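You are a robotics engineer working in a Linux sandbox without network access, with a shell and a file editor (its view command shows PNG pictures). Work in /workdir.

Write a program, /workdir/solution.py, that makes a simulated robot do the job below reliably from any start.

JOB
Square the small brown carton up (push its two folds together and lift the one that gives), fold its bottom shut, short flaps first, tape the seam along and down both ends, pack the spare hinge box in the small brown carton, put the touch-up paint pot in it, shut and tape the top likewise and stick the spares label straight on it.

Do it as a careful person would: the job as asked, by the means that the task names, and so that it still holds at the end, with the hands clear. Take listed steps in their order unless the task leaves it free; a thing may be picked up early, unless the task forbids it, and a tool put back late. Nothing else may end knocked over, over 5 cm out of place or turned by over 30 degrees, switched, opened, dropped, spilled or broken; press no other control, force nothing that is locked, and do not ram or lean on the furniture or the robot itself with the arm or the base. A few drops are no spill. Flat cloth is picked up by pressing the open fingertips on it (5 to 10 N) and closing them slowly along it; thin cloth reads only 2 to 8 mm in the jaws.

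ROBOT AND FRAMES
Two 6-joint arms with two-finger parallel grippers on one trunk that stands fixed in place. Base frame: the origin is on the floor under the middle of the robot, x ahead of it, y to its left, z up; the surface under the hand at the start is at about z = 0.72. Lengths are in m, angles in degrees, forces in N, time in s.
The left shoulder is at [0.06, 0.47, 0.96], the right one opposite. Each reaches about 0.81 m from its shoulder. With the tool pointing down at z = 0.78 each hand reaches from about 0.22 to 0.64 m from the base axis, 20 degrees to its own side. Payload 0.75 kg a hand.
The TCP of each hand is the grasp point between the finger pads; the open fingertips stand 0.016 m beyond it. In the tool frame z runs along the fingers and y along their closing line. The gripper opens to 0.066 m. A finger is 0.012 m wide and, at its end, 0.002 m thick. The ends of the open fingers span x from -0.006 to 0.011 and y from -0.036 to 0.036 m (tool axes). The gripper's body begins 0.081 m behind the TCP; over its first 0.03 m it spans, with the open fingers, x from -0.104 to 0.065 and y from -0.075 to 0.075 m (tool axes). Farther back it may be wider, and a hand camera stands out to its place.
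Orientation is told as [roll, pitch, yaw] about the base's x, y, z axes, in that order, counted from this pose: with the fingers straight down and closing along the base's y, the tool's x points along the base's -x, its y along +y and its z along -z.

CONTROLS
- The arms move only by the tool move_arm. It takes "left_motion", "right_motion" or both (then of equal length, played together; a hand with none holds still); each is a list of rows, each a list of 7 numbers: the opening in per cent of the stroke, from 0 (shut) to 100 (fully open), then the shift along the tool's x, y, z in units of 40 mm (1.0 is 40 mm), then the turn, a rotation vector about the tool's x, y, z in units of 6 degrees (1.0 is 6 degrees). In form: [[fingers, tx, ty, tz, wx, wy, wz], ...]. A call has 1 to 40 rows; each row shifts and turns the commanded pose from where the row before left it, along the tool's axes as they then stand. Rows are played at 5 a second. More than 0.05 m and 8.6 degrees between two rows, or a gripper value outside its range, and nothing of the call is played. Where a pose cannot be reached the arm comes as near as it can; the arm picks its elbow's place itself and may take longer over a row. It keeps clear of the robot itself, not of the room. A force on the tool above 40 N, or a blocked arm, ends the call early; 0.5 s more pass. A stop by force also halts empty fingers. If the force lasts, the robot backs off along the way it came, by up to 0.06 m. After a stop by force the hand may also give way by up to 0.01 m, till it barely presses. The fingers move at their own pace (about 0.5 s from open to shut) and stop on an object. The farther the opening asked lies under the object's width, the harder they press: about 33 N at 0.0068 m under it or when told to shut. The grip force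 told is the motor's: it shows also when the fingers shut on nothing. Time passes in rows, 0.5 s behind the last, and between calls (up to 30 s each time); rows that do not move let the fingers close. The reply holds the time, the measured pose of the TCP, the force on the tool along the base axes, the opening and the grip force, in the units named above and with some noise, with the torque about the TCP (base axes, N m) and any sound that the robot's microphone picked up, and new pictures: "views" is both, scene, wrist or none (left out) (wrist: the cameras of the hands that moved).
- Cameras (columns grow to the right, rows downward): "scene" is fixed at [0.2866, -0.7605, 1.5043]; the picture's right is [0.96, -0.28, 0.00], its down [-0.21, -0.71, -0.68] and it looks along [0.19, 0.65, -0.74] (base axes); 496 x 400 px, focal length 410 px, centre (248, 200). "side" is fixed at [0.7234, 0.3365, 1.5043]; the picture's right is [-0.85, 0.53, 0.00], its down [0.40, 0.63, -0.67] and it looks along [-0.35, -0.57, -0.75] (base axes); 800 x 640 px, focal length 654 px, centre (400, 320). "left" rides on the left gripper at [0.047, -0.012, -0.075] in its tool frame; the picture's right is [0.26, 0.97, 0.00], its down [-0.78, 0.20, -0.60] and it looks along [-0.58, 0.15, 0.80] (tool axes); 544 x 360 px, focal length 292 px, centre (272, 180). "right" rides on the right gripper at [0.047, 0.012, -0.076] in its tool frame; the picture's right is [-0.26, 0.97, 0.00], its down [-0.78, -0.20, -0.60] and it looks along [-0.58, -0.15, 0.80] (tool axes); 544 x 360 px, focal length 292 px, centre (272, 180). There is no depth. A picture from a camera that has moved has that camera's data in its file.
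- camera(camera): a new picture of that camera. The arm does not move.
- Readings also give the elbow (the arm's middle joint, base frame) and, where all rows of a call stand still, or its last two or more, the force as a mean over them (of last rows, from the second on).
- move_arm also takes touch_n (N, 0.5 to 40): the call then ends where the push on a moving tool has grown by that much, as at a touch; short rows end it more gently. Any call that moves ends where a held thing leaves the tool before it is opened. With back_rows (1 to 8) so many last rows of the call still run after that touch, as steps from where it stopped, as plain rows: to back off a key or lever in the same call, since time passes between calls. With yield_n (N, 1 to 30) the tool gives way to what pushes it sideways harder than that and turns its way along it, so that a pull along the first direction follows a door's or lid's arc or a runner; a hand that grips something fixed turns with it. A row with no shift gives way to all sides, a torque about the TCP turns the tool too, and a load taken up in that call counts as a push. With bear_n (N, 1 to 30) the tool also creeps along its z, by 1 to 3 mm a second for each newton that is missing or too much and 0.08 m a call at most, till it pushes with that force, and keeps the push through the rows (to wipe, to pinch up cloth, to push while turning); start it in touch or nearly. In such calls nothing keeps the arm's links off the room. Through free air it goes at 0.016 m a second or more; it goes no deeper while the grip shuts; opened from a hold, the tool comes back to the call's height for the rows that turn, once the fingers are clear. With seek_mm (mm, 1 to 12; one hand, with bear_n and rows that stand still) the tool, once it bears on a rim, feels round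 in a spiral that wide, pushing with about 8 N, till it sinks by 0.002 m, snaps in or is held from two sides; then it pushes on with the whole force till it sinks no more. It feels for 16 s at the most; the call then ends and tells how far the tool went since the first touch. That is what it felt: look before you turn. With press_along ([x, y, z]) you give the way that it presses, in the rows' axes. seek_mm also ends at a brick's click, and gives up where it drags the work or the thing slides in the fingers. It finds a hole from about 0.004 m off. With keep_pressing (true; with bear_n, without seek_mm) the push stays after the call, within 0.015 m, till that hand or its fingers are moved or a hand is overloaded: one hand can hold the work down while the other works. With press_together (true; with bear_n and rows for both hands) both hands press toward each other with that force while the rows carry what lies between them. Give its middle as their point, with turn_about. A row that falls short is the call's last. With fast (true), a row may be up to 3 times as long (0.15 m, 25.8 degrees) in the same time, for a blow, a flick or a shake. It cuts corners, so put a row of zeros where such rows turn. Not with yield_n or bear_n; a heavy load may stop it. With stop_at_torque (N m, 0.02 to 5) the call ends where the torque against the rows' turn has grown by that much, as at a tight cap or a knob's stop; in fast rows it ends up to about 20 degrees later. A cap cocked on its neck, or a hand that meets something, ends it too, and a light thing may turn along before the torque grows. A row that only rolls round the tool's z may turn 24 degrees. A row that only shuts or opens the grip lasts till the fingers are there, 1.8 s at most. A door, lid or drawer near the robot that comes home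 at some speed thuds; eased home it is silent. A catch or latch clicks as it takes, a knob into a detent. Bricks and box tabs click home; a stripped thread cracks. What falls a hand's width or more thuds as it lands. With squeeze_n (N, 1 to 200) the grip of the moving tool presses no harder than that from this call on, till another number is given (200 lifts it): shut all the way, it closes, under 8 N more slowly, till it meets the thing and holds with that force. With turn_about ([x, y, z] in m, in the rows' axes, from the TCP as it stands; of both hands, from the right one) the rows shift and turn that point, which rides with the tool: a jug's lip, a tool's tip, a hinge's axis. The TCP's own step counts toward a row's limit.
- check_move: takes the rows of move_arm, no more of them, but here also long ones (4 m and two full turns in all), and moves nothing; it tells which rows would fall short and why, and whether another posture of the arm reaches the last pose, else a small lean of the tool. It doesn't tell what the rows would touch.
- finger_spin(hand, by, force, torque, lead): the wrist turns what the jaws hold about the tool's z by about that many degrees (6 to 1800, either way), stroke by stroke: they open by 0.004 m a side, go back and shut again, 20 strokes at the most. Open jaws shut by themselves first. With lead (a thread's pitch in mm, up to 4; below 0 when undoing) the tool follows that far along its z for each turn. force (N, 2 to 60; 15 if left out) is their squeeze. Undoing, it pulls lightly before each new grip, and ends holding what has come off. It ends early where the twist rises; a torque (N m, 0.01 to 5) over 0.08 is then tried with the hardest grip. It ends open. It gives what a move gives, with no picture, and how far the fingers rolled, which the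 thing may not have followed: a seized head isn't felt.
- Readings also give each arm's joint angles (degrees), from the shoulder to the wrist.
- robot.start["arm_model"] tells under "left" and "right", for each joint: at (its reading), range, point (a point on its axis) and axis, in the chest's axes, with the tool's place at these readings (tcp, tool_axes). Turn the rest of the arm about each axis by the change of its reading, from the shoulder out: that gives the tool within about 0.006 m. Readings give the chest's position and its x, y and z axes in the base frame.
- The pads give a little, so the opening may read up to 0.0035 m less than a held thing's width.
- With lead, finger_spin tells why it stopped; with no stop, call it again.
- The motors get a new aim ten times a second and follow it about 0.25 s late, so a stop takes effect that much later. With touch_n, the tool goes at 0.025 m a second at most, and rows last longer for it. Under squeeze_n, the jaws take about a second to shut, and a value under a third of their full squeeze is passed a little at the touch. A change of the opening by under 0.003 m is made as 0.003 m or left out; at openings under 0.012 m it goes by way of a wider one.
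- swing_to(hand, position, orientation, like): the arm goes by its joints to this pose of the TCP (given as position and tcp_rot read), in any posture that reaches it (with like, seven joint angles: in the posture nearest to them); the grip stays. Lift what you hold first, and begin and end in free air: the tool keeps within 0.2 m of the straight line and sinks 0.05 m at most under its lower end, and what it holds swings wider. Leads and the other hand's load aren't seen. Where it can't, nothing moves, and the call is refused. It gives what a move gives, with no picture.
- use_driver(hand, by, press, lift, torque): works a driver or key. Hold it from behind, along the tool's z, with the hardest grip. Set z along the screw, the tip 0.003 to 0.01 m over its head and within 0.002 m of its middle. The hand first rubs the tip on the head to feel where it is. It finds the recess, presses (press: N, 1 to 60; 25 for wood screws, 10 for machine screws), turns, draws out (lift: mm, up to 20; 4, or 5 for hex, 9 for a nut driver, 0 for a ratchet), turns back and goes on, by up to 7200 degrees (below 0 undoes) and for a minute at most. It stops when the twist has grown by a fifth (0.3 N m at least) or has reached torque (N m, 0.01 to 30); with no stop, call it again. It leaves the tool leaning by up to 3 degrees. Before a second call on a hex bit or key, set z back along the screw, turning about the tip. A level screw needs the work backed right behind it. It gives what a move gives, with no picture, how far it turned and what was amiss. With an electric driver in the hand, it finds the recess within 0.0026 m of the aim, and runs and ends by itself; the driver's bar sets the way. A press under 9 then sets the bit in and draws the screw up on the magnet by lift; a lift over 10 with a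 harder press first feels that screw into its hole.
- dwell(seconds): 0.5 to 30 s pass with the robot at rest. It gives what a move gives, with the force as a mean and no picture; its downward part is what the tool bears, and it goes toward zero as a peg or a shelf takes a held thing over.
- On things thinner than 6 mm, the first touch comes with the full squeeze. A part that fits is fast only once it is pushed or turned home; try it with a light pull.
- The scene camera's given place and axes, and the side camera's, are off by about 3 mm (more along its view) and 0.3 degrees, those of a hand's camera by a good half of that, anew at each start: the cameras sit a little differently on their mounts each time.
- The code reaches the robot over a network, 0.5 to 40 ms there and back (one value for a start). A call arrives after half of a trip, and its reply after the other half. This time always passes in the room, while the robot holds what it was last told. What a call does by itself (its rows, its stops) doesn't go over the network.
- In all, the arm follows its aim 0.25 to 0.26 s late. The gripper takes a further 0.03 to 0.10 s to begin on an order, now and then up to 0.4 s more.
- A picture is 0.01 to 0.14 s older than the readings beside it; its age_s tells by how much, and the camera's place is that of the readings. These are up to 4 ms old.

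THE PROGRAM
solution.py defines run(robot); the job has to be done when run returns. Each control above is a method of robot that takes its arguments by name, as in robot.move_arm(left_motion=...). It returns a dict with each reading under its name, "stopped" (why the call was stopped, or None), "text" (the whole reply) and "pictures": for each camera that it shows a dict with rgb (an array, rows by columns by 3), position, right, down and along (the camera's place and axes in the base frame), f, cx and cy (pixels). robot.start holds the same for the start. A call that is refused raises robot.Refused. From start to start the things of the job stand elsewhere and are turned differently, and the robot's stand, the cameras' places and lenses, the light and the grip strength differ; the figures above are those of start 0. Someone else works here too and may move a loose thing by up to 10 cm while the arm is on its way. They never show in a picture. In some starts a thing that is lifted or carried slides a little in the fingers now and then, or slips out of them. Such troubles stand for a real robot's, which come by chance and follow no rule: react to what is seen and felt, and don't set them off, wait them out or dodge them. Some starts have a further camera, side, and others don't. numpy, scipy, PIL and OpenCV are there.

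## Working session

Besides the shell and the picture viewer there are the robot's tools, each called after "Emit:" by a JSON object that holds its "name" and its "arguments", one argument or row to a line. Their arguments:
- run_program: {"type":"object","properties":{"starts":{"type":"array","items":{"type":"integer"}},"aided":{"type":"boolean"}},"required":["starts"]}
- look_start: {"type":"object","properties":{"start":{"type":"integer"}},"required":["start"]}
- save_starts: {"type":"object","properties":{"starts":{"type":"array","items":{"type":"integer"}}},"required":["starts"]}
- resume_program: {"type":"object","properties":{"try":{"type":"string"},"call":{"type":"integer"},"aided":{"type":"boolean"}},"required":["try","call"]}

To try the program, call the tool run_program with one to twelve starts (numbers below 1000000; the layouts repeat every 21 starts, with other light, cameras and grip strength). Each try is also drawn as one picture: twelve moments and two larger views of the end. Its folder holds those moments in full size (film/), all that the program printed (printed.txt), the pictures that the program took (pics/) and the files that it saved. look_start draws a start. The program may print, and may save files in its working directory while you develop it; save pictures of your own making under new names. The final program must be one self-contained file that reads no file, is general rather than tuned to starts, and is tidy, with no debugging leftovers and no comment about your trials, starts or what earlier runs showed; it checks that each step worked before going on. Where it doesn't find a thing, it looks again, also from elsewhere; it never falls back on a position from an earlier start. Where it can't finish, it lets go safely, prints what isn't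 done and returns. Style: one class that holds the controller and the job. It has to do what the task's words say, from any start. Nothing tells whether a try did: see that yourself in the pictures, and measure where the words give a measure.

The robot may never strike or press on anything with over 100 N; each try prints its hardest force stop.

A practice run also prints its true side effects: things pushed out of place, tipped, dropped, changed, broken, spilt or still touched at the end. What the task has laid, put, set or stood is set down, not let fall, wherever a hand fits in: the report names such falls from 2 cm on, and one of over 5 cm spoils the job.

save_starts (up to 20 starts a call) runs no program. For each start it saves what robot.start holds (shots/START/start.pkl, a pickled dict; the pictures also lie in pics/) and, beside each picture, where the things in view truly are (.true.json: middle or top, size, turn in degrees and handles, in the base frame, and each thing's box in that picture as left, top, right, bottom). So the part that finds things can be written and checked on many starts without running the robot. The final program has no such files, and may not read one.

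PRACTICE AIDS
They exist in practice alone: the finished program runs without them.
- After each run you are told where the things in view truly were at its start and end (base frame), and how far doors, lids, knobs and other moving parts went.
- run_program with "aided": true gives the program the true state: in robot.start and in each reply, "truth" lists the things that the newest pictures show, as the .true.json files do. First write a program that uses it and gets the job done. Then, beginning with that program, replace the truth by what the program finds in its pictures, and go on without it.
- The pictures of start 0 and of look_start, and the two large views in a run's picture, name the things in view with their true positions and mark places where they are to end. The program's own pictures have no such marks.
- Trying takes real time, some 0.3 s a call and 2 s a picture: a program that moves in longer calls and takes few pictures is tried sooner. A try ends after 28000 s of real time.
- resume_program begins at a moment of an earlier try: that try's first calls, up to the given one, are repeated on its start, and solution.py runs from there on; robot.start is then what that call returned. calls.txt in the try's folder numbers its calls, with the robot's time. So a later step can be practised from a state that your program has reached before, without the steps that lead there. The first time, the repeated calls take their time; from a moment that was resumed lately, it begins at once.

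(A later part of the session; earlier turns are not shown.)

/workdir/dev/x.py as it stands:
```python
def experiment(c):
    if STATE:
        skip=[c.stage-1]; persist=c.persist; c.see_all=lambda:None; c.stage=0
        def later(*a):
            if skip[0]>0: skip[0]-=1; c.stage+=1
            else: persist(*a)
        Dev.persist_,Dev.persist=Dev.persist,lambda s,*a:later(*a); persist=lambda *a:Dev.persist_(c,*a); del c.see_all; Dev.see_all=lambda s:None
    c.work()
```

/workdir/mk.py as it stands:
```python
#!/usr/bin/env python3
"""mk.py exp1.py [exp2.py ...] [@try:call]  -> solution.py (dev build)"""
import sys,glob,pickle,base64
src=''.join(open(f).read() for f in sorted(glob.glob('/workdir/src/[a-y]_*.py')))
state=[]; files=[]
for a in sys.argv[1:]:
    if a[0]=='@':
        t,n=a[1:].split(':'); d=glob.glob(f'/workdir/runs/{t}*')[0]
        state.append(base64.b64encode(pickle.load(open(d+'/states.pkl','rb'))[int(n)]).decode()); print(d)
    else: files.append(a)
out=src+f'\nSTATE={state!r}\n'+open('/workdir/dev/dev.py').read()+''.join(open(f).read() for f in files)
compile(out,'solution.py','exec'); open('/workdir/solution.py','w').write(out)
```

Emit:
{"name": "run_program", "arguments": {
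  "starts": [1008,1009,1010,1011,1012,1013]
}}

```text
start 1008: the program ran to its end; ended at 1104 s after 598 calls; force stops 0; side effects: none; picture: runs/092_start1008/film.png
truly, at the start (base frame, m): small brown carton middle [0.407, -0.115, 0.722], turned -96.0 degrees; spare hinge box middle [0.418, -0.448, 0.741], turned 14.0 degrees; small brown carton inside top [0.363, -0.11, 0.808], turned -96.0 degrees; touch-up paint pot middle [0.558, -0.436, 0.748], turned -112.0 degrees; spares label middle [0.467, 0.099, 0.795], turned -81.0 degrees; small brown carton left bottom flap middle [0.322, -0.07, 0.729], turned to 0.0 degrees (shut 90.0, open 0.0); small brown carton front bottom flap middle [0.314, -0.105, 0.722], turned to 0.0 degrees (shut 90.0, open 0.0); small brown carton left wall middle [0.411, -0.08, 0.729], turned to 2.0 degrees (shut 90.0, open 0.0); small brown carton back wall middle [0.389, -0.284, 0.732], turned to 178.0 degrees (shut 90.0, open 0.0); label feeder middle [0.493, 0.104, 0.757], turned -81.0 degrees; small brown carton back top flap middle [0.482, -0.294, 0.732], turned to 0.0 degrees (shut 90.0, open 0.0); small brown carton left top flap middle [0.5, -0.089, 0.729], turned to 0.0 degrees (shut 90.0, open 0.0); small brown carton back bottom flap middle [0.296, -0.274, 0.732], turned to 0.0 degrees (shut 90.0, open 0.0); small brown carton front top flap middle [0.501, -0.125, 0.722], turned to 0.0 degrees (shut 90.0, open 0.0); red tape gun middle [0.461, -0.593, 0.749], turned -10.0 degrees; carton leaflet middle [0.76, -0.253, 0.853], turned -83.0 degrees
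truly, at the end (base frame, m): small brown carton middle [0.351, -0.162, 0.772], turned 141.0 degrees; spare hinge box middle [0.38, -0.12, 0.744], turned -129.0 degrees; small brown carton inside top [0.406, -0.094, 0.728], turned 141.0 degrees; touch-up paint pot middle [0.43, -0.057, 0.751], turned -106.0 degrees; spares label middle [0.43, -0.058, 0.825], turned -128.0 degrees; small brown carton front top flap middle [0.378, -0.128, 0.823], turned to 90.1 degrees (shut 90.0, open 0.0); small brown carton left top flap middle [0.463, -0.143, 0.819], turned to 90.8 degrees (shut 90.0, open 0.0)
truly, parts that move: small brown carton left bottom flap turns from 90 (shut) to 0 (open) degrees: 0 at the start, 0 to 160.8 on the way, 91.5 at the end; small brown carton front bottom flap turns from 90 (shut) to 0 (open) degrees: 0 at the start, -1.6 to 90.4 on the way, 90 at the end; small brown carton left wall turns from 90 (shut) to 0 (open) degrees: 2 at the start, 2 to 135 on the way, 87.8 at the end; small brown carton back wall turns from 90 (shut) to 0 (open) degrees: 178 at the start, 45 to 178 on the way, 92.2 at the end; small brown carton back top flap turns from 90 (shut) to 0 (open) degrees: 0 at the start, -1 to 90.4 on the way, 90.3 at the end; small brown carton left top flap turns from 90 (shut) to 0 (open) degrees: 0 at the start, 0 to 156 on the way, 90.8 at the end; small brown carton back bottom flap turns from 90 (shut) to 0 (open) degrees: 0 at the start, -1.7 to 90.4 on the way, 90 at the end; small brown carton front top flap turns from 90 (shut) to 0 (open) degrees: 0 at the start, -0.3 to 90.3 on the way, 90.1 at the end
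Mishap: the fingers have missed the box.
Mishap: the box has slipped out of the fingers.
The carton is packed, taped and labelled.

start 1009: the program ran to its end; ended at 1133 s after 605 calls; force stops 1, the hardest at 41 N; side effects: none; picture: runs/092_start1009/film.png
truly, at the start (base frame, m): small brown carton middle [0.402, 0.005, 0.722], turned -100.0 degrees; spare hinge box middle [0.399, -0.408, 0.741], turned -171.0 degrees; small brown carton inside top [0.358, 0.013, 0.808], turned -100.0 degrees; touch-up paint pot middle [0.533, -0.387, 0.748], turned -106.0 degrees; spares label middle [0.528, 0.165, 0.795], turned -92.0 degrees; small brown carton back wall middle [0.371, -0.162, 0.732], turned to 178.0 degrees (shut 90.0, open 0.0); small brown carton back bottom flap middle [0.279, -0.145, 0.732], turned to 0.0 degrees (shut 90.0, open 0.0); small brown carton back top flap middle [0.464, -0.179, 0.732], turned to 0.0 degrees (shut 90.0, open 0.0); small brown carton left bottom flap middle [0.32, 0.056, 0.729], turned to 0.0 degrees (shut 90.0, open 0.0); small brown carton front bottom flap middle [0.31, 0.022, 0.722], turned to 0.0 degrees (shut 90.0, open 0.0); small brown carton left wall middle [0.408, 0.04, 0.729], turned to 2.0 degrees (shut 90.0, open 0.0); small brown carton left top flap middle [0.497, 0.024, 0.729], turned to 0.0 degrees (shut 90.0, open 0.0); small brown carton front top flap middle [0.494, -0.012, 0.722], turned to 0.0 degrees (shut 90.0, open 0.0); carton leaflet middle [0.689, -0.128, 0.853], turned -88.0 degrees; label feeder middle [0.554, 0.165, 0.757], turned -92.0 degrees; red tape gun middle [0.428, -0.551, 0.749], turned 9.0 degrees
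truly, at the end (base frame, m): small brown carton middle [0.333, -0.163, 0.772], turned 146.0 degrees; small brown carton inside top [0.381, -0.091, 0.728], turned 146.0 degrees; touch-up paint pot middle [0.405, -0.054, 0.751], turned -100.0 degrees; spares label middle [0.396, -0.06, 0.825], turned -123.0 degrees; small brown carton front top flap middle [0.357, -0.127, 0.823], turned to 90.2 degrees (shut 90.0, open 0.0); small brown carton left top flap middle [0.443, -0.134, 0.818], turned to 91.1 degrees (shut 90.0, open 0.0); red tape gun middle [0.436, -0.551, 0.749], turned 8.0 degrees
truly, parts that move: small brown carton back wall turns from 90 (shut) to 0 (open) degrees: 178 at the start, 45 to 178 on the way, 92.1 at the end; small brown carton back bottom flap turns from 90 (shut) to 0 (open) degrees: 0 at the start, -1.7 to 90.4 on the way, 90 at the end; small brown carton back top flap turns from 90 (shut) to 0 (open) degrees: 0 at the start, -0.6 to 90.4 on the way, 90.4 at the end; small brown carton left bottom flap turns from 90 (shut) to 0 (open) degrees: 0 at the start, 0 to 160.7 on the way, 93.9 at the end; small brown carton front bottom flap turns from 90 (shut) to 0 (open) degrees: 0 at the start, -1.6 to 90.5 on the way, 90 at the end; small brown carton left wall turns from 90 (shut) to 0 (open) degrees: 2 at the start, 2 to 135 on the way, 87.9 at the end; small brown carton left top flap turns from 90 (shut) to 0 (open) degrees: 0 at the start, -0.4 to 154.6 on the way, 91.1 at the end; small brown carton front top flap turns from 90 (shut) to 0 (open) degrees: 0 at the start, -0.4 to 90.4 on the way, 90.2 at the end
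Mishap: stopped in row 7 (right hand): the force on the tool passed its limit at 41 N (the readings are from after the stop); the commanded pose is now the measured one.
The carton is packed, taped and labelled.

start 1010: the program ran to its end; ended at 1065 s after 570 calls; force stops 0; side effects: none; picture: runs/092_start1010/film.png
truly, at the start (base frame, m): small brown carton middle [0.425, -0.112, 0.722], turned -84.0 degrees; spare hinge box middle [0.476, -0.432, 0.741], turned 1.0 degrees; small brown carton inside top [0.38, -0.116, 0.808], turned -84.0 degrees; touch-up paint pot middle [0.567, -0.426, 0.748], turned -100.0 degrees; spares label middle [0.535, 0.168, 0.795], turned -101.0 degrees; small brown carton back wall middle [0.442, -0.281, 0.732], turned to 178.0 degrees (shut 90.0, open 0.0); small brown carton back bottom flap middle [0.349, -0.291, 0.732], turned to 0.0 degrees (shut 90.0, open 0.0); small brown carton right top flap middle [0.536, -0.306, 0.725], turned to -0.0 degrees (shut 90.0, open 0.0); small brown carton back top flap middle [0.536, -0.271, 0.732], turned to 0.0 degrees (shut 90.0, open 0.0); small brown carton left bottom flap middle [0.332, -0.086, 0.729], turned to 0.0 degrees (shut 90.0, open 0.0); small brown carton left wall middle [0.421, -0.077, 0.729], turned to 2.0 degrees (shut 90.0, open 0.0); small brown carton front bottom flap middle [0.331, -0.122, 0.722], turned to 0.0 degrees (shut 90.0, open 0.0); small brown carton left top flap middle [0.511, -0.068, 0.729], turned to 0.0 degrees (shut 90.0, open 0.0); small brown carton front top flap middle [0.518, -0.102, 0.722], turned to 0.0 degrees (shut 90.0, open 0.0); red tape gun middle [0.573, -0.568, 0.749], turned 1.0 degrees; label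 feeder middle [0.56, 0.163, 0.757], turned -101.0 degrees
truly, at the end (base frame, m): small brown carton middle [0.339, -0.168, 0.772], turned 148.0 degrees; spare hinge box middle [0.363, -0.129, 0.744], turned -123.0 degrees; small brown carton inside top [0.385, -0.094, 0.728], turned 148.0 degrees; touch-up paint pot middle [0.404, -0.061, 0.751], turned -89.0 degrees; spares label middle [0.408, -0.06, 0.825], turned -121.0 degrees; small brown carton front top flap middle [0.362, -0.131, 0.823], turned to 90.2 degrees (shut 90.0, open 0.0); small brown carton left top flap middle [0.448, -0.136, 0.819], turned to 90.8 degrees (shut 90.0, open 0.0)
truly, parts that move: small brown carton back wall turns from 90 (shut) to 0 (open) degrees: 178 at the start, 45 to 178 on the way, 92.1 at the end; small brown carton back bottom flap turns from 90 (shut) to 0 (open) degrees: 0 at the start, -1.6 to 90.4 on the way, 90 at the end; small brown carton right top flap turns from 90 (shut) to 0 (open) degrees: -0 at the start, -0 to 158.2 on the way, 94.2 at the end; small brown carton back top flap turns from 90 (shut) to 0 (open) degrees: 0 at the start, -2.2 to 90.4 on the way, 90.4 at the end; small brown carton left bottom flap turns from 90 (shut) to 0 (open) degrees: 0 at the start, 0 to 162.5 on the way, 92.3 at the end; small brown carton left wall turns from 90 (shut) to 0 (open) degrees: 2 at the start, 2 to 135 on the way, 87.9 at the end; small brown carton front bottom flap turns from 90 (shut) to 0 (open) degrees: 0 at the start, -1 to 90.5 on the way, 90 at the end; small brown carton left top flap turns from 90 (shut) to 0 (open) degrees: 0 at the start, -0.8 to 155.1 on the way, 90.8 at the end
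Mishap: the box has slipped out of the fingers.
The carton is packed, taped and labelled.

start 1011: the program ran to its end; ended at 1076 s after 560 calls; force stops 0; side effects: none; picture: runs/092_start1011/film.png
truly, at the start (base frame, m): small brown carton middle [0.468, -0.068, 0.722], turned -88.0 degrees; spare hinge box middle [0.443, -0.416, 0.741], turned -30.0 degrees; small brown carton inside top [0.423, -0.069, 0.808], turned -88.0 degrees; touch-up paint pot middle [0.592, -0.429, 0.748], turned -98.0 degrees; spares label middle [0.524, 0.15, 0.795], turned -95.0 degrees; small brown carton back wall middle [0.473, -0.237, 0.732], turned to 178.0 degrees (shut 90.0, open 0.0); small brown carton back bottom flap middle [0.379, -0.24, 0.732], turned to 0.0 degrees (shut 90.0, open 0.0); small brown carton back top flap middle [0.567, -0.234, 0.732], turned to 0.0 degrees (shut 90.0, open 0.0); red tape gun middle [0.434, -0.54, 0.749], turned 1.0 degrees; small brown carton left bottom flap middle [0.377, -0.035, 0.729], turned to 0.0 degrees (shut 90.0, open 0.0); small brown carton front bottom flap middle [0.374, -0.071, 0.722], turned to 0.0 degrees (shut 90.0, open 0.0); carton leaflet middle [0.746, -0.192, 0.853], turned -90.0 degrees; small brown carton left wall middle [0.467, -0.032, 0.729], turned to 2.0 degrees (shut 90.0, open 0.0); small brown carton front top flap middle [0.562, -0.065, 0.722], turned to 0.0 degrees (shut 90.0, open 0.0); small brown carton left top flap middle [0.557, -0.03, 0.729], turned to 0.0 degrees (shut 90.0, open 0.0); label feeder middle [0.55, 0.148, 0.757], turned -95.0 degrees
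truly, at the end (base frame, m): small brown carton middle [0.341, -0.167, 0.772], turned 147.0 degrees; spare hinge box middle [0.364, -0.126, 0.744], turned -123.0 degrees; small brown carton inside top [0.388, -0.094, 0.728], turned 147.0 degrees; touch-up paint pot middle [0.412, -0.058, 0.751], turned -87.0 degrees; spares label middle [0.408, -0.053, 0.825], turned -123.0 degrees; small brown carton front top flap middle [0.364, -0.13, 0.823], turned to 90.2 degrees (shut 90.0, open 0.0); small brown carton left top flap middle [0.451, -0.136, 0.818], turned to 91.3 degrees (shut 90.0, open 0.0); red tape gun middle [0.435, -0.536, 0.749], turned 1.0 degrees
truly, parts that move: small brown carton back wall turns from 90 (shut) to 0 (open) degrees: 178 at the start, 45 to 178 on the way, 91.8 at the end; small brown carton back bottom flap turns from 90 (shut) to 0 (open) degrees: 0 at the start, -2.8 to 90.5 on the way, 90 at the end; small brown carton back top flap turns from 90 (shut) to 0 (open) degrees: 0 at the start, -1.1 to 90.4 on the way, 90.3 at the end; small brown carton left bottom flap turns from 90 (shut) to 0 (open) degrees: 0 at the start, 0 to 160.6 on the way, 93.8 at the end; small brown carton front bottom flap turns from 90 (shut) to 0 (open) degrees: 0 at the start, -1.5 to 90.5 on the way, 90 at the end; small brown carton left wall turns from 90 (shut) to 0 (open) degrees: 2 at the start, 2 to 135 on the way, 88.2 at the end; small brown carton front top flap turns from 90 (shut) to 0 (open) degrees: 0 at the start, -1 to 90.4 on the way, 90.2 at the end; small brown carton left top flap turns from 90 (shut) to 0 (open) degrees: 0 at the start, -0.2 to 155.1 on the way, 91.3 at the end
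The carton is packed, taped and labelled.

start 1012: the program ran to its end; ended at 1054 s after 565 calls; force stops 0; side effects: none; picture: runs/092_start1012/film.png
truly, at the start (base frame, m): small brown carton middle [0.385, -0.038, 0.722], turned -92.0 degrees; spare hinge box middle [0.443, -0.416, 0.741], turned 110.0 degrees; small brown carton inside top [0.34, -0.036, 0.808], turned -92.0 degrees; touch-up paint pot middle [0.538, -0.431, 0.748], turned -97.0 degrees; spares label middle [0.533, 0.148, 0.795], turned -72.0 degrees; small brown carton left bottom flap middle [0.296, 0.001, 0.729], turned to 0.0 degrees (shut 90.0, open 0.0); small brown carton back top flap middle [0.472, -0.211, 0.732], turned to 0.0 degrees (shut 90.0, open 0.0); small brown carton back wall middle [0.378, -0.208, 0.732], turned to 178.0 degrees (shut 90.0, open 0.0); small brown carton front bottom flap middle [0.291, -0.034, 0.722], turned to 0.0 degrees (shut 90.0, open 0.0); small brown carton left wall middle [0.386, -0.003, 0.729], turned to 2.0 degrees (shut 90.0, open 0.0); red tape gun middle [0.445, -0.571, 0.749], turned 3.0 degrees; small brown carton back bottom flap middle [0.285, -0.204, 0.732], turned to 0.0 degrees (shut 90.0, open 0.0); small brown carton left top flap middle [0.476, -0.006, 0.729], turned to 0.0 degrees (shut 90.0, open 0.0); small brown carton front top flap middle [0.478, -0.041, 0.722], turned to 0.0 degrees (shut 90.0, open 0.0); carton leaflet middle [0.739, -0.175, 0.853], turned -106.0 degrees; label feeder middle [0.558, 0.156, 0.757], turned -72.0 degrees
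truly, at the end (base frame, m): small brown carton middle [0.344, -0.162, 0.772], turned 146.0 degrees; spare hinge box middle [0.375, -0.125, 0.744], turned 56.0 degrees; small brown carton inside top [0.392, -0.09, 0.728], turned 146.0 degrees; touch-up paint pot middle [0.414, -0.056, 0.751], turned -86.0 degrees; spares label middle [0.414, -0.059, 0.825], turned -123.0 degrees; small brown carton front top flap middle [0.368, -0.126, 0.823], turned to 90.3 degrees (shut 90.0, open 0.0); small brown carton left top flap middle [0.455, -0.134, 0.816], turned to 94.0 degrees (shut 90.0, open 0.0)
truly, parts that move: small brown carton left bottom flap turns from 90 (shut) to 0 (open) degrees: 0 at the start, -0.3 to 160 on the way, 90.6 at the end; small brown carton back top flap turns from 90 (shut) to 0 (open) degrees: 0 at the start, -0.5 to 90.5 on the way, 90.4 at the end; small brown carton back wall turns from 90 (shut) to 0 (open) degrees: 178 at the start, 45 to 178 on the way, 91.5 at the end; small brown carton front bottom flap turns from 90 (shut) to 0 (open) degrees: 0 at the start, 0 to 90.5 on the way, 90.2 at the end; small brown carton left wall turns from 90 (shut) to 0 (open) degrees: 2 at the start, 2 to 135 on the way, 88.5 at the end; small brown carton back bottom flap turns from 90 (shut) to 0 (open) degrees: 0 at the start, -2.2 to 90.4 on the way, 90 at the end; small brown carton left top flap turns from 90 (shut) to 0 (open) degrees: 0 at the start, -0.9 to 156.7 on the way, 94 at the end; small brown carton front top flap turns from 90 (shut) to 0 (open) degrees: 0 at the start, -0.5 to 90.5 on the way, 90.3 at the end
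Mishap: the box has been moved.
The carton is packed, taped and labelled.

start 1013: the program ran to its end; ended at 1024 s after 534 calls; force stops 0; side effects: none; picture: runs/092_start1013/film.png
truly, at the start (base frame, m): small brown carton middle [0.46, -0.055, 0.722], turned -90.0 degrees; spare hinge box middle [0.439, -0.411, 0.741], turned 108.0 degrees; small brown carton inside top [0.415, -0.055, 0.808], turned -90.0 degrees; touch-up paint pot middle [0.59, -0.41, 0.748], turned -90.0 degrees; spares label middle [0.544, 0.16, 0.795], turned -90.0 degrees; small brown carton left bottom flap middle [0.37, -0.02, 0.729], turned to 0.0 degrees (shut 90.0, open 0.0); small brown carton back wall middle [0.46, -0.225, 0.732], turned to 178.0 degrees (shut 90.0, open 0.0); small brown carton front bottom flap middle [0.366, -0.055, 0.722], turned to 0.0 degrees (shut 90.0, open 0.0); small brown carton back top flap middle [0.554, -0.225, 0.732], turned to 0.0 degrees (shut 90.0, open 0.0); small brown carton back bottom flap middle [0.366, -0.225, 0.732], turned to 0.0 degrees (shut 90.0, open 0.0); small brown carton left wall middle [0.46, -0.02, 0.729], turned to 2.0 degrees (shut 90.0, open 0.0); red tape gun middle [0.471, -0.537, 0.749], turned 0.0 degrees; small brown carton left top flap middle [0.55, -0.02, 0.729], turned to 0.0 degrees (shut 90.0, open 0.0); label feeder middle [0.57, 0.16, 0.757], turned -90.0 degrees; small brown carton front top flap middle [0.554, -0.055, 0.722], turned to 0.0 degrees (shut 90.0, open 0.0); carton leaflet middle [0.77, -0.19, 0.853], turned -90.0 degrees
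truly, at the end (base frame, m): small brown carton middle [0.338, -0.168, 0.772], turned 147.0 degrees; spare hinge box middle [0.362, -0.129, 0.744], turned 56.0 degrees; small brown carton inside top [0.386, -0.096, 0.728], turned 147.0 degrees; touch-up paint pot middle [0.408, -0.056, 0.751], turned -79.0 degrees; spares label middle [0.406, -0.062, 0.825], turned -122.0 degrees; small brown carton front top flap middle [0.362, -0.132, 0.823], turned to 90.2 degrees (shut 90.0, open 0.0); small brown carton left top flap middle [0.448, -0.139, 0.817], turned to 93.2 degrees (shut 90.0, open 0.0)
truly, parts that move: small brown carton left bottom flap turns from 90 (shut) to 0 (open) degrees: 0 at the start, 0 to 161.4 on the way, 94.3 at the end; small brown carton back wall turns from 90 (shut) to 0 (open) degrees: 178 at the start, 45 to 178 on the way, 92.3 at the end; small brown carton front bottom flap turns from 90 (shut) to 0 (open) degrees: 0 at the start, -1 to 90.5 on the way, 90 at the end; small brown carton back top flap turns from 90 (shut) to 0 (open) degrees: 0 at the start, -1.3 to 90.4 on the way, 90.4 at the end; small brown carton back bottom flap turns from 90 (shut) to 0 (open) degrees: 0 at the start, -2.3 to 90.5 on the way, 90 at the end; small brown carton left wall turns from 90 (shut) to 0 (open) degrees: 2 at the start, 2 to 135 on the way, 87.7 at the end; small brown carton left top flap turns from 90 (shut) to 0 (open) degrees: 0 at the start, -0.5 to 155.5 on the way, 93.2 at the end; small brown carton front top flap turns from 90 (shut) to 0 (open) degrees: 0 at the start, -0.6 to 90.4 on the way, 90.2 at the end
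The carton is packed, taped and labelled.
```

View /workdir/runs/092_start1008/film.png

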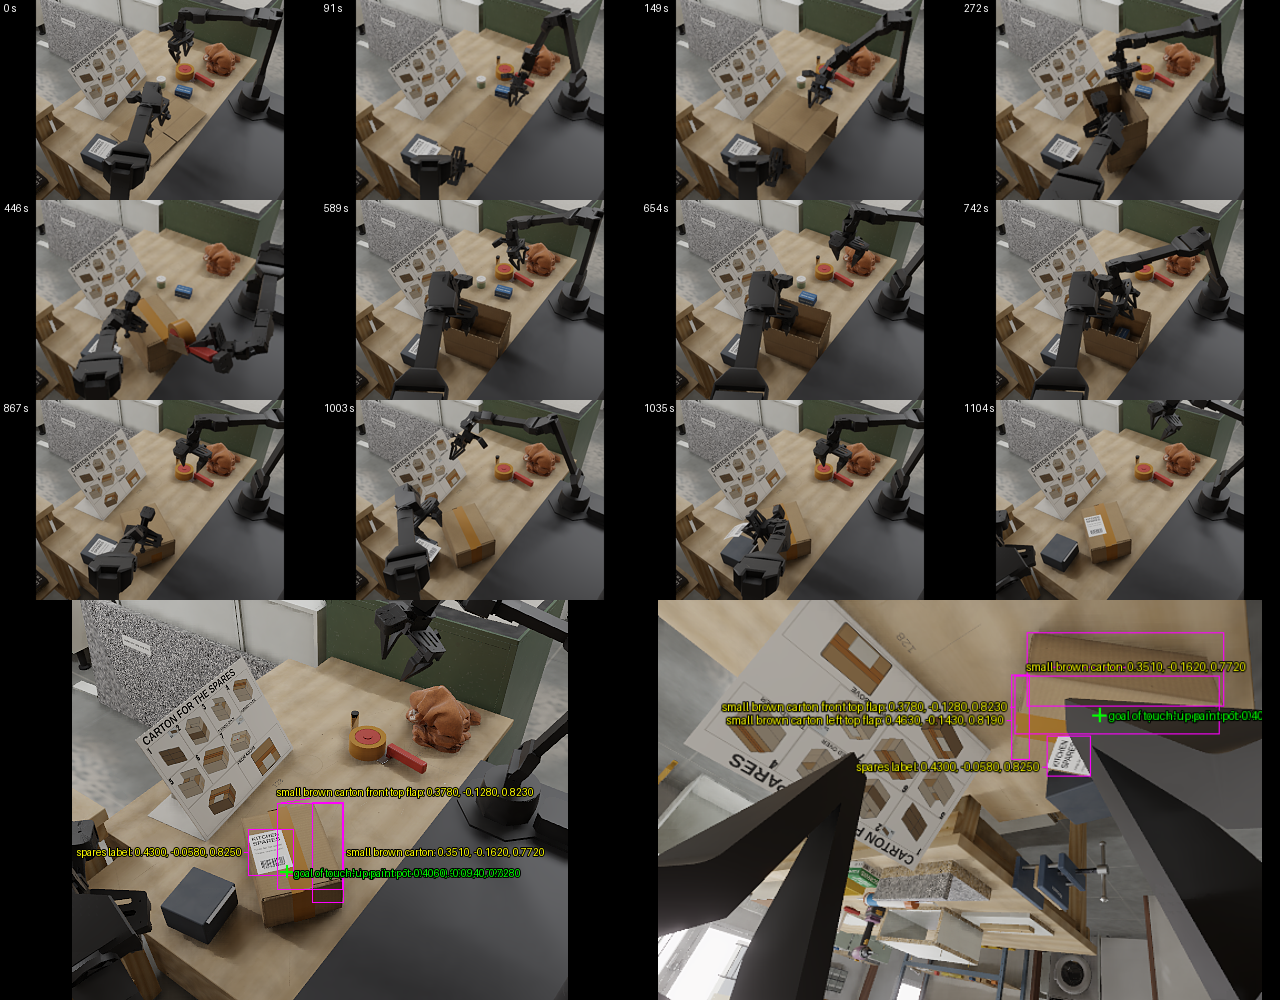

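```bash
cd /workdir && ls runs/092_start1009 runs/092_start1009/film; grep -n -i "stop\|force" runs/092_start1009/calls.txt | head; head -5 runs/092_start1009/calls.txt; cat src/s_pack.py
```

```text
runs/092_start1009:
calls.txt
film
film.png
pics
printed.txt
solution.py

runs/092_start1009/film:
00_0s.png
01_89s.png
02_140s.png
03_257s.png
04_428s.png
05_548s.png
06_695s.png
07_749s.png
08_878s.png
09_1031s.png
10_1060s.png
11_1133s.png
1 3.0 s move_arm
2 3.0 s camera
3 3.1 s camera
4 5.4 s move_arm
5 5.5 s camera

    # ----- packing

    def carton_sides(self):
        """All that lies beyond the open carton's walls and flaps, up to their height, as blocks."""
        height = self.height()
        return [block(at(self.place, x * (LONG / 2 + 0.2), y * (SHORT / 2 + 0.2), height / 2),
                      (0.4, 0.4, height), self.place[2]) for x, y in ((1, 0), (-1, 0), (0, 1), (0, -1))]

    def grasp_height(self, name):
        top = SIZES[self.lie[name]][2]
        return {'pot': top - 0.006, 'pot on its side': top / 2 + 0.003}.get(self.lie[name], top - 0.003)

    def grasp(self, name, ways, like):
        """Takes the box or the pot by the best of some ways, whose middle pose is the grasp. Tells that pose."""
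        inside = self.is_inside(self.things[name])
        blocks = self.carton_sides() if inside else self.obstacles(name)
        q, way = self.best_way('right', ways, FIXTURES + blocks, like)
        middle = len(way) // 2
        self.travel(right=q, grip=dict(right=OPEN), rest=2)
        if not inside and not self.still_there(name, 'right'):
            raise Mishap(f'the {name} has been moved')
        self.move(0.5, right=way[1:middle + 1])
        if self.pose('right')[0][2] > way[middle][0][2] + 0.009:
            raise Mishap('the fingers have come down on something')
        self.settle('right')
        self.fingers(right=SHUT, squeeze_n=15)
        if abs(self.opening('right') - SIZES[self.lie[name]][1] + 0.001) > 0.005:
            raise Mishap(f'the fingers have missed the {name}')
        self.held['right'], self.way_back[name] = name, way[middle:][::-1]
        self.carried['right'] = np.array([(0, 0, 0.02, 0.055)])
        del self.blocks[name]
        self.move(0.6, right=way[middle + 1:])
        return way[middle]

    def set_right(self, name):
        """Takes a thing that has fallen into the carton or on its side, and sets it down in the open. The pot is
        stood up if the hand can lean far enough toward its lid."""
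        place, inside, lying = self.things[name], self.is_inside(self.things[name]), self.lie[name] == 'pot on its side'
        (a, b), ways = axes(self.place if self.lie[name] == 'pot' else place), []
        point = at(place, height=self.grasp_height(name) + 0.006 * inside)
        inward = (at(self.place) - at(place)) * inside
        sides = (a, -a, b, -b) if self.lie[name] == 'pot' else (a, -a)
        for toward, tilt in itertools.product(sides, (-45, -35, 0, 12, 24, 35, 45)):
            R = leaning(toward, tilt)
            down = [(point + inward * share + Z * up, R) for share, up in ((0.6, 0.2 if inside else 0.1), (0, 0.08))]
            ways.append((6 * (lying and R[:, 2] @ a < -0.5), down + [(point, R)] + down[::-1]))
        R = self.grasp(name, ways, self.goal['right'])[1]
        rise = 90 if lying and R[:, 2] @ a < -0.5 else 0
        spot = self.roomiest(self.spare_place, lambda p: [np.array([(*at(p, height=0.03), 0.06)])],
                             (-0.03, 0, 0.03), (0, 0.03, 0.06), (0,))
        point = at(spot, height=0.03 if rise else self.grasp_height(name) + 0.001)
        ways = [(0, [(point + Z * up, rot(Z, turn) @ rot(b, -rise) @ R) for up in (0.08, 0)])
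                for turn in range(0, 360, 30)]
        self.way_back[name] = self.best_way('right', ways, FIXTURES + self.obstacles(), self.goal['right'])[1]
        self.things[name] = spot
        self.put_back('right')

    def pack(self, name):
        """Sets the box down on the right of the carton's floor, or the pot on the left: there the short
        flaps pass them."""
        for _ in range(0 if name in self.packed else 4):
            place = self.find(name, 'right')
            if not self.is_inside(place) and self.lie[name] != 'pot on its side':
                self.put_in(name, place)
                break
            self.set_right(name)
        if name not in self.packed:
            raise Mishap(f'the {name} cannot be set right')
        if not self.shows_inside(name, CLEAR):
            self.doubts.append(f'the {name} does not show in the carton')
        self.blocks.pop(name, None)
        self.see_carton(*HANDS)

    def put_in(self, name, place):
        side, height = -1 if name == 'box' else 1, self.grasp_height(name)
        steps = (zip((0.005, 0.015, 0.036, 0.038), (10, 17, 28, 28)) if name == 'box'
                 else zip((0.015, 0.02, 0.042, 0.044), (28,) * 4))
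        way_in = [(at(self.place, 0, side * across, height + up), leaning(-axes(self.place)[1] * side, tilt))
                  for (across, tilt), up in zip(steps, (0.22, 0.165, 0.09, 0.006))]
        headings = (place[2], place[2] + 180) if name == 'box' else (90, -90, 45, 135, -45, -135, 180)
        ways = []
        for toward, (tilt, above) in itertools.product(headings, ((28, 28), (23, 15), (33, 45))):
            grasp, over = ((at(place, height=height + up), leaning(rot(Z, toward) @ X, lean))
                           for up, lean in ((0, tilt), (0.1, above)))
            ways.append((-abs(tilt - 28) / 2, [backed(shifted((grasp[0], over[1]), Z * 0.02), 0.08), grasp, over]))
        self.grasp(name, ways, self.posture('right', way_in))
        self.travel(right=way_in, speed=0.8)
        self.settle('right')
        self.move(0.4, right=way_in[1:])
        if self.opening('right') < 0.035:
            raise Mishap(self.lose('right'))
        self.release('right')
        self.packed.add(name)
        del self.blocks[name]
        self.fingers(right=OPEN, squeeze_n=200)
        self.move(0.6, right=way_in[2::-1])

    # ----- the label

    @staticmethod
    def nipping(point, along, tilt, flip):
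        """The left fingers, one above the other, on the end of a label that runs off along a direction.
        flip, 1 or -1, tells which of them is the upper one."""
        return fingertip(point, frame(along * cosd(tilt) - Z * sind(tilt), x=np.cross(Z, along) * flip))

    def take_label(self):
        """Peels the label off its feeder by the end that stands out."""
        place, choices = self.find('feeder', 'left'), []
        along, end = axes(place)[1], at(place, 0, -0.044, 0.078)
        steps = (-0.05, 0.005), (0, 0), (0.002, 0.02), (0.01, 0.045), (0.025, 0.075), (0.035, 0.1), (0.03, 0.13)
        for flip in (1, -1):
            way = [self.nipping(end + along * ahead + Z * up, along, 28, flip) for ahead, up in steps]
            for q in ik_all('left', *way[0]):
                merit = min(self.room('left', q, way[1:]), 20) + 100 * min(self.clearance('left', q), 0.05)
                choices.append((merit, q, way, flip))
        if not choices:
            raise Mishap('the label is out of reach')
        _, q, way, self.flip = max(choices, key=lambda choice: choice[0])
        self.travel(left=self.solve('left', way[0], q), grip=dict(left=45))
        self.settle('left')
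        self.move(0.3, left=way[1])
        self.settle('left')
        self.fingers(left=SHUT)
        self.held['left'], self.way_back['label'] = 'label', way[:0:-1]
        self.move(0.3, left=way[2:])
        views = self.look_at(end + along * 0.07 + Z * 0.08, dict(right=[vec(0, -0.3, 0.2), vec(0.08, -0.3, 0.25)]))
        if self.label_in(views, (at(place, height=0.075), frame(Z, x=along)), 1)[1] > 0.2:
            self.release('left')
            raise Mishap('the label is still on its feeder')

    @staticmethod
    def label_in(views, pose, leeway):
        """How far from a pose the label is turned in some pictures, and how well it shows within some steps of it."""
        steps = vec(0.005, 0.005, 3)
        x, quality = fit(views, lambda x: posed(LABEL, compose(pose, (vec(*x[:2], 0), rot(Z, x[2])))),
                         (0, 0, 0), steps * leeway, steps, plane=pose[1].T[:2])
        return x[2], quality

    def label_pose(self, along=0.0, across=0.0, height=0.0):
        """A pose by the label's place, on the left long flap."""
        return at(self.place, along, 0.043 + across, self.rim + 0.0025 + height), rot(Z, self.place[2])

    def dab(self, along, across, height=0.0):
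        toward = rot(Z, 25) @ -axes(self.place)[1]
        return fingertip(self.label_pose(along, across, height)[0], leaning(toward, 35), x=0.005)

    def lay_label(self):
        """Lays the label down in line with the seam, and lets it go once the right hand has pressed it on."""
        def laying(along, height, tilt):
            return self.nipping(self.label_pose(along, 0, height)[0], axes(self.place)[0], tilt, self.flip)

        arc = [laying(0.057 - 0.101 * cosd(rise), 0.101 * sind(rise) + 0.001, tilt)
               for rise, tilt in ((28, 15), (20, 16), (12, 20), (6, 26), (3.5, 29))]
        self.carried['left'] = np.array([(0, 0, 0.06, 0.045), (0, 0, 0.1, 0.04)])
        self.travel(left=[shifted(arc[0], Z * 0.04)] + arc, speed=0.7)
        self.settle('left')
        self.release('left')
        self.label_laid = True
        self.move(0.3, left=arc)
        self.travel(right=[self.dab(0.025, 0, 0.05), self.dab(0.025, 0), self.dab(-0.05, 0)], grip=dict(right=SHUT))
        self.move(0.4, right=self.dab(0.025, 0))
        self.move(push=dict(right=-Z * 6), rest=2)
        self.move(0.2, left=laying(-0.044, 0.01, 29), grip=dict(left=20), rest=2)
        self.move(0.2, left=laying(-0.075, 0.014, 29))
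        self.move(0.5, left=laying(-0.1, 0.07, 29))
        self.withdraw('left')
        self.move(0.4, right=self.dab(0.025, 0, 0.015), push=dict(right=Z * 0))

    def stick_label(self):
        """Sticks the label on the shut top, presses it down all over and checks that it is straight."""
        if self.label_laid:
            self.travel(right=[self.dab(0.025, 0, 0.05), self.dab(0.025, 0), self.dab(-0.05, 0)], grip=dict(right=SHUT))
        else:
            if not self.held['left']:
                self.take_label()
            self.see_carton('right')
            self.lay_label()
        for spot in ((0, 0), (-0.025, 0), (-0.047, -0.022), (-0.047, 0.022), (0.047, 0.022), (0.047, -0.022)):
            self.move(0.6, right=[self.dab(*spot, 0.015), self.dab(*spot, 0.002)])
            self.move(0.3, right=self.dab(*spot), push=dict(right=-Z * 5), rest=3)
            self.move(0.4, right=self.dab(*spot, 0.015), push=dict(right=Z * 0))
        self.shift('right', Z * 0.06)
        self.see_carton(*HANDS)
        turn, quality = self.label_in(self.views, self.label_pose(height=0.001), 4)
        if quality < 0.18:
            self.doubts.append('the label does not show on the carton')
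        elif abs(turn) > 5:
            self.doubts.append(f'the label is {abs(turn):.0f} degrees askew')
```

```bash
cd /workdir && cp solution.py old/final_092.py && ./mk.py dev/x.py && cat tmp/tr.py
```

```text
#!/usr/bin/env python3
"""tr.py run from to [grep] : compact trace"""
import sys,re,glob
d=glob.glob(f'/workdir/runs/{sys.argv[1]}*')[0]; a,b=int(sys.argv[2]),int(sys.argv[3]); pat=sys.argv[4] if len(sys.argv)>4 else ''
last={}
for l in open(d+'/trace.txt'):
    m=re.match(r'#(\d+) ',l)
    if not m or not a<=int(m[1])<=b or 'joints allow' in l or ' room ' in l or not re.search(pat,l): continue
    for k,r in enumerate((r'C\[[^]]*\] -?\d+ t\d+ w\d+',r'\[\d+ -?\d+ -?\d+\]\[-?\d+ -?\d+ -?\d+ -?\d+\]')):
        m=re.search(r,l)
        if m and (last.get(k)==m[0] or k==0 and re.search(r'\]\[-?\d+ -?\d+ -?\d+ -?\d+\]',l) and ' t90' in l): l=l.replace(m[0],'')
        if m: last[k]=m[0]
    print(re.sub(r' +',' ',l.strip())[:170])
```

Emit:
{"name": "run_program", "arguments": {
  "starts": [1008,1009,1010],
  "aided": true
}}

```text
start 1008: the program ran to its end; ended at 1041 s after 561 calls; force stops 0; side effects: none; picture: runs/093_start1008/film.png
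truly, at the start (base frame, m): small brown carton middle [0.407, -0.115, 0.722], turned -96.0 degrees; spare hinge box middle [0.418, -0.448, 0.741], turned 14.0 degrees; small brown carton inside top [0.363, -0.11, 0.808], turned -96.0 degrees; touch-up paint pot middle [0.558, -0.436, 0.748], turned -112.0 degrees; spares label middle [0.467, 0.099, 0.795], turned -81.0 degrees; small brown carton left bottom flap middle [0.322, -0.07, 0.729], turned to 0.0 degrees (shut 90.0, open 0.0); small brown carton front bottom flap middle [0.314, -0.105, 0.722], turned to 0.0 degrees (shut 90.0, open 0.0); small brown carton left wall middle [0.411, -0.08, 0.729], turned to 2.0 degrees (shut 90.0, open 0.0); small brown carton back wall middle [0.389, -0.284, 0.732], turned to 178.0 degrees (shut 90.0, open 0.0); label feeder middle [0.493, 0.104, 0.757], turned -81.0 degrees; small brown carton back top flap middle [0.482, -0.294, 0.732], turned to 0.0 degrees (shut 90.0, open 0.0); small brown carton left top flap middle [0.5, -0.089, 0.729], turned to 0.0 degrees (shut 90.0, open 0.0); small brown carton back bottom flap middle [0.296, -0.274, 0.732], turned to 0.0 degrees (shut 90.0, open 0.0); small brown carton front top flap middle [0.501, -0.125, 0.722], turned to 0.0 degrees (shut 90.0, open 0.0); red tape gun middle [0.461, -0.593, 0.749], turned -10.0 degrees; carton leaflet middle [0.76, -0.253, 0.853], turned -83.0 degrees
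truly, at the end (base frame, m): small brown carton middle [0.348, -0.164, 0.772], turned 142.0 degrees; spare hinge box middle [0.374, -0.123, 0.744], turned -128.0 degrees; small brown carton inside top [0.401, -0.096, 0.728], turned 142.0 degrees; touch-up paint pot middle [0.427, -0.061, 0.751], turned -105.0 degrees; spares label middle [0.421, -0.063, 0.825], turned -129.0 degrees; small brown carton front top flap middle [0.374, -0.13, 0.823], turned to 90.2 degrees (shut 90.0, open 0.0); small brown carton left top flap middle [0.46, -0.144, 0.819], turned to 90.8 degrees (shut 90.0, open 0.0)
truly, parts that move: small brown carton left bottom flap turns from 90 (shut) to 0 (open) degrees: 0 at the start, 0 to 160.5 on the way, 90.2 at the end; small brown carton front bottom flap turns from 90 (shut) to 0 (open) degrees: 0 at the start, -0.1 to 90.4 on the way, 90 at the end; small brown carton left wall turns from 90 (shut) to 0 (open) degrees: 2 at the start, 2 to 135 on the way, 87.9 at the end; small brown carton back wall turns from 90 (shut) to 0 (open) degrees: 178 at the start, 45 to 178 on the way, 92.1 at the end; small brown carton back top flap turns from 90 (shut) to 0 (open) degrees: 0 at the start, -0.6 to 90.4 on the way, 90.4 at the end; small brown carton left top flap turns from 90 (shut) to 0 (open) degrees: 0 at the start, 0 to 164.4 on the way, 90.8 at the end; small brown carton back bottom flap turns from 90 (shut) to 0 (open) degrees: 0 at the start, -4.5 to 90.4 on the way, 90 at the end; small brown carton front top flap turns from 90 (shut) to 0 (open) degrees: 0 at the start, -1.1 to 90.3 on the way, 90.2 at the end
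#25 all [1 -2 0] box[1 1 0] feeder[3 -1 -1] gun[2 0 -1] leaflet[4 1 0] pot[1 -2 0]
#207 gun in hand [-82 -26 -9] 50.8 true [-84 -26 -8] 49.8 roller err [-1 1 -3]
#452 gun in hand [-83 -25 -11] 50.2 true [-85 -25 -9] 49.4 roller err [-2 2 -1]
#555 label -1.9 0.32 [399 -94 -38][90 94 90 91] label[-2 38 0] inhand[-175 84 234] y-129.0 t0
The carton is packed, taped and labelled.

start 1009: the program ran to its end; ended at 1097 s after 597 calls; force stops 0; side effects: none; picture: runs/093_start1009/film.png
truly, at the start (base frame, m): small brown carton middle [0.402, 0.005, 0.722], turned -100.0 degrees; spare hinge box middle [0.399, -0.408, 0.741], turned -171.0 degrees; small brown carton inside top [0.358, 0.013, 0.808], turned -100.0 degrees; touch-up paint pot middle [0.533, -0.387, 0.748], turned -106.0 degrees; spares label middle [0.528, 0.165, 0.795], turned -92.0 degrees; small brown carton back wall middle [0.371, -0.162, 0.732], turned to 178.0 degrees (shut 90.0, open 0.0); small brown carton back bottom flap middle [0.279, -0.145, 0.732], turned to 0.0 degrees (shut 90.0, open 0.0); small brown carton back top flap middle [0.464, -0.179, 0.732], turned to 0.0 degrees (shut 90.0, open 0.0); small brown carton left bottom flap middle [0.32, 0.056, 0.729], turned to 0.0 degrees (shut 90.0, open 0.0); small brown carton front bottom flap middle [0.31, 0.022, 0.722], turned to 0.0 degrees (shut 90.0, open 0.0); small brown carton left wall middle [0.408, 0.04, 0.729], turned to 2.0 degrees (shut 90.0, open 0.0); small brown carton left top flap middle [0.497, 0.024, 0.729], turned to 0.0 degrees (shut 90.0, open 0.0); small brown carton front top flap middle [0.494, -0.012, 0.722], turned to 0.0 degrees (shut 90.0, open 0.0); carton leaflet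 middle [0.689, -0.128, 0.853], turned -88.0 degrees; label feeder middle [0.554, 0.165, 0.757], turned -92.0 degrees; red tape gun middle [0.428, -0.551, 0.749], turned 9.0 degrees
truly, at the end (base frame, m): small brown carton middle [0.331, -0.167, 0.772], turned 147.0 degrees; small brown carton inside top [0.379, -0.094, 0.728], turned 147.0 degrees; touch-up paint pot middle [0.405, -0.045, 0.751], turned -95.0 degrees; spares label middle [0.396, -0.06, 0.825], turned -124.0 degrees; small brown carton front top flap middle [0.355, -0.131, 0.823], turned to 90.2 degrees (shut 90.0, open 0.0); small brown carton left top flap middle [0.441, -0.137, 0.818], turned to 91.7 degrees (shut 90.0, open 0.0); red tape gun middle [0.436, -0.551, 0.749], turned 8.0 degrees
truly, parts that move: small brown carton back wall turns from 90 (shut) to 0 (open) degrees: 178 at the start, 45 to 178 on the way, 92.2 at the end; small brown carton back bottom flap turns from 90 (shut) to 0 (open) degrees: 0 at the start, -3.6 to 90.4 on the way, 90 at the end; small brown carton back top flap turns from 90 (shut) to 0 (open) degrees: 0 at the start, -0.1 to 90.3 on the way, 90.3 at the end; small brown carton left bottom flap turns from 90 (shut) to 0 (open) degrees: 0 at the start, 0 to 160.7 on the way, 91.1 at the end; small brown carton front bottom flap turns from 90 (shut) to 0 (open) degrees: 0 at the start, 0 to 90.4 on the way, 90 at the end; small brown carton left wall turns from 90 (shut) to 0 (open) degrees: 2 at the start, 2 to 135 on the way, 87.8 at the end; small brown carton left top flap turns from 90 (shut) to 0 (open) degrees: 0 at the start, 0 to 156.5 on the way, 91.7 at the end; small brown carton front top flap turns from 90 (shut) to 0 (open) degrees: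 0 at the start, -0.3 to 90.3 on the way, 90.2 at the end
#25 all [0 2 0] box[3 1 2] feeder[1 2 -1] gun[2 4 0] leaflet[3 4 0] pot[1 3 0]
#217 gun in hand [-83 -25 -8] 52.0 true [-83 -25 -8] 51.8 roller err [-1 -2 0]
#325 STOP put_in:2137 stopped in row 3 (right hand): the held thing left the tool; the commanded pose is now the
#325 RECOVER ['pack:2114', 'put_in:2137', 'travel:1112', 'take_route:1094', 'play:2366', 'play:987', 'take_stop:824'] C[343 -174 772] 176 t90 w88
Mishap: the box has slipped out of the fingers.
#484 gun in hand [-85 -25 -8] 52.2 true [-85 -25 -8] 52.0 roller err [-1 -1 -1]
#591 label -1.0 0.31 [376 -93 -33][90 91 90 92] label[-1 39 0] inhand[-183 73 230] y-124.0 t0
The carton is packed, taped and labelled.

start 1010: the program ran to its end; ended at 1128 s after 626 calls; force stops 0; side effects: none; picture: runs/093_start1010/film.png
truly, at the start (base frame, m): small brown carton middle [0.425, -0.112, 0.722], turned -84.0 degrees; spare hinge box middle [0.476, -0.432, 0.741], turned 1.0 degrees; small brown carton inside top [0.38, -0.116, 0.808], turned -84.0 degrees; touch-up paint pot middle [0.567, -0.426, 0.748], turned -100.0 degrees; spares label middle [0.535, 0.168, 0.795], turned -101.0 degrees; small brown carton back wall middle [0.442, -0.281, 0.732], turned to 178.0 degrees (shut 90.0, open 0.0); small brown carton back bottom flap middle [0.349, -0.291, 0.732], turned to 0.0 degrees (shut 90.0, open 0.0); small brown carton right top flap middle [0.536, -0.306, 0.725], turned to -0.0 degrees (shut 90.0, open 0.0); small brown carton back top flap middle [0.536, -0.271, 0.732], turned to 0.0 degrees (shut 90.0, open 0.0); small brown carton left bottom flap middle [0.332, -0.086, 0.729], turned to 0.0 degrees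 (shut 90.0, open 0.0); small brown carton left wall middle [0.421, -0.077, 0.729], turned to 2.0 degrees (shut 90.0, open 0.0); small brown carton front bottom flap middle [0.331, -0.122, 0.722], turned to 0.0 degrees (shut 90.0, open 0.0); small brown carton left top flap middle [0.511, -0.068, 0.729], turned to 0.0 degrees (shut 90.0, open 0.0); small brown carton front top flap middle [0.518, -0.102, 0.722], turned to 0.0 degrees (shut 90.0, open 0.0); red tape gun middle [0.573, -0.568, 0.749], turned 1.0 degrees; label feeder middle [0.56, 0.163, 0.757], turned -101.0 degrees
truly, at the end (base frame, m): small brown carton middle [0.34, -0.17, 0.772], turned 146.0 degrees; spare hinge box middle [0.365, -0.129, 0.744], turned -124.0 degrees; small brown carton inside top [0.388, -0.098, 0.728], turned 146.0 degrees; touch-up paint pot middle [0.409, -0.062, 0.751], turned -89.0 degrees; spares label middle [0.411, -0.061, 0.825], turned -124.0 degrees; small brown carton front top flap middle [0.364, -0.134, 0.823], turned to 90.2 degrees (shut 90.0, open 0.0); small brown carton left top flap middle [0.45, -0.141, 0.817], turned to 92.8 degrees (shut 90.0, open 0.0)
truly, parts that move: small brown carton back wall turns from 90 (shut) to 0 (open) degrees: 178 at the start, 45 to 178 on the way, 92.1 at the end; small brown carton back bottom flap turns from 90 (shut) to 0 (open) degrees: 0 at the start, -2.9 to 90.4 on the way, 90 at the end; small brown carton right top flap turns from 90 (shut) to 0 (open) degrees: -0 at the start, -0 to 157 on the way, 93.6 at the end; small brown carton back top flap turns from 90 (shut) to 0 (open) degrees: 0 at the start, -0.8 to 90.4 on the way, 90.4 at the end; small brown carton left bottom flap turns from 90 (shut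) to 0 (open) degrees: 0 at the start, 0 to 160.3 on the way, 92 at the end; small brown carton left wall turns from 90 (shut) to 0 (open) degrees: 2 at the start, 2 to 135 on the way, 87.9 at the end; small brown carton front bottom flap turns from 90 (shut) to 0 (open) degrees: 0 at the start, -1 to 90.4 on the way, 90 at the end; small brown carton left top flap turns from 90 (shut) to 0 (open) degrees: 0 at the start, -0.8 to 156.8 on the way, 92.8 at the end
#25 all [2 -1 0] box[3 0 -1] feeder[3 -1 -2] gun[3 0 0] leaflet[5 -2 -1] pot[3 -1 0]
#205 gun in hand [-85 -28 -11] 50.3 true [-86 -26 -10] 49.8 roller err [-1 2 -1]
#317 STOP grasp:2082 stopped in row 6 (right hand): the held thing left the tool; the commanded pose is now the
#317 RECOVER ['pack:2114', 'put_in:2136', 'grasp:2082', 'move:1006', 'play:2366', 'play:987', 'take_stop:824'] C[343 -174 772] 176 t90 w88
Mishap: the box has slipped out of the fingers.
#343 STOP grasp:2082 stopped in row 6 (right hand): the held thing left the tool; the commanded pose is now the
#343 RECOVER ['pack:2114', 'put_in:2136', 'grasp:2082', 'move:1006', 'play:2366', 'play:987', 'take_stop:824'] C[343 -174 772] 176 t90 w88
Mishap: the box has slipped out of the fingers.
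#509 gun in hand [-81 -28 -4] 55.0 true [-82 -27 -4] 53.8 roller err [-1 3 -4]
#620 label -1.0 0.36 [385 -96 -34][90 94 90 93] label[2 43 0] inhand[-180 57 235] y-124.0 t0
The carton is packed, taped and labelled.
```

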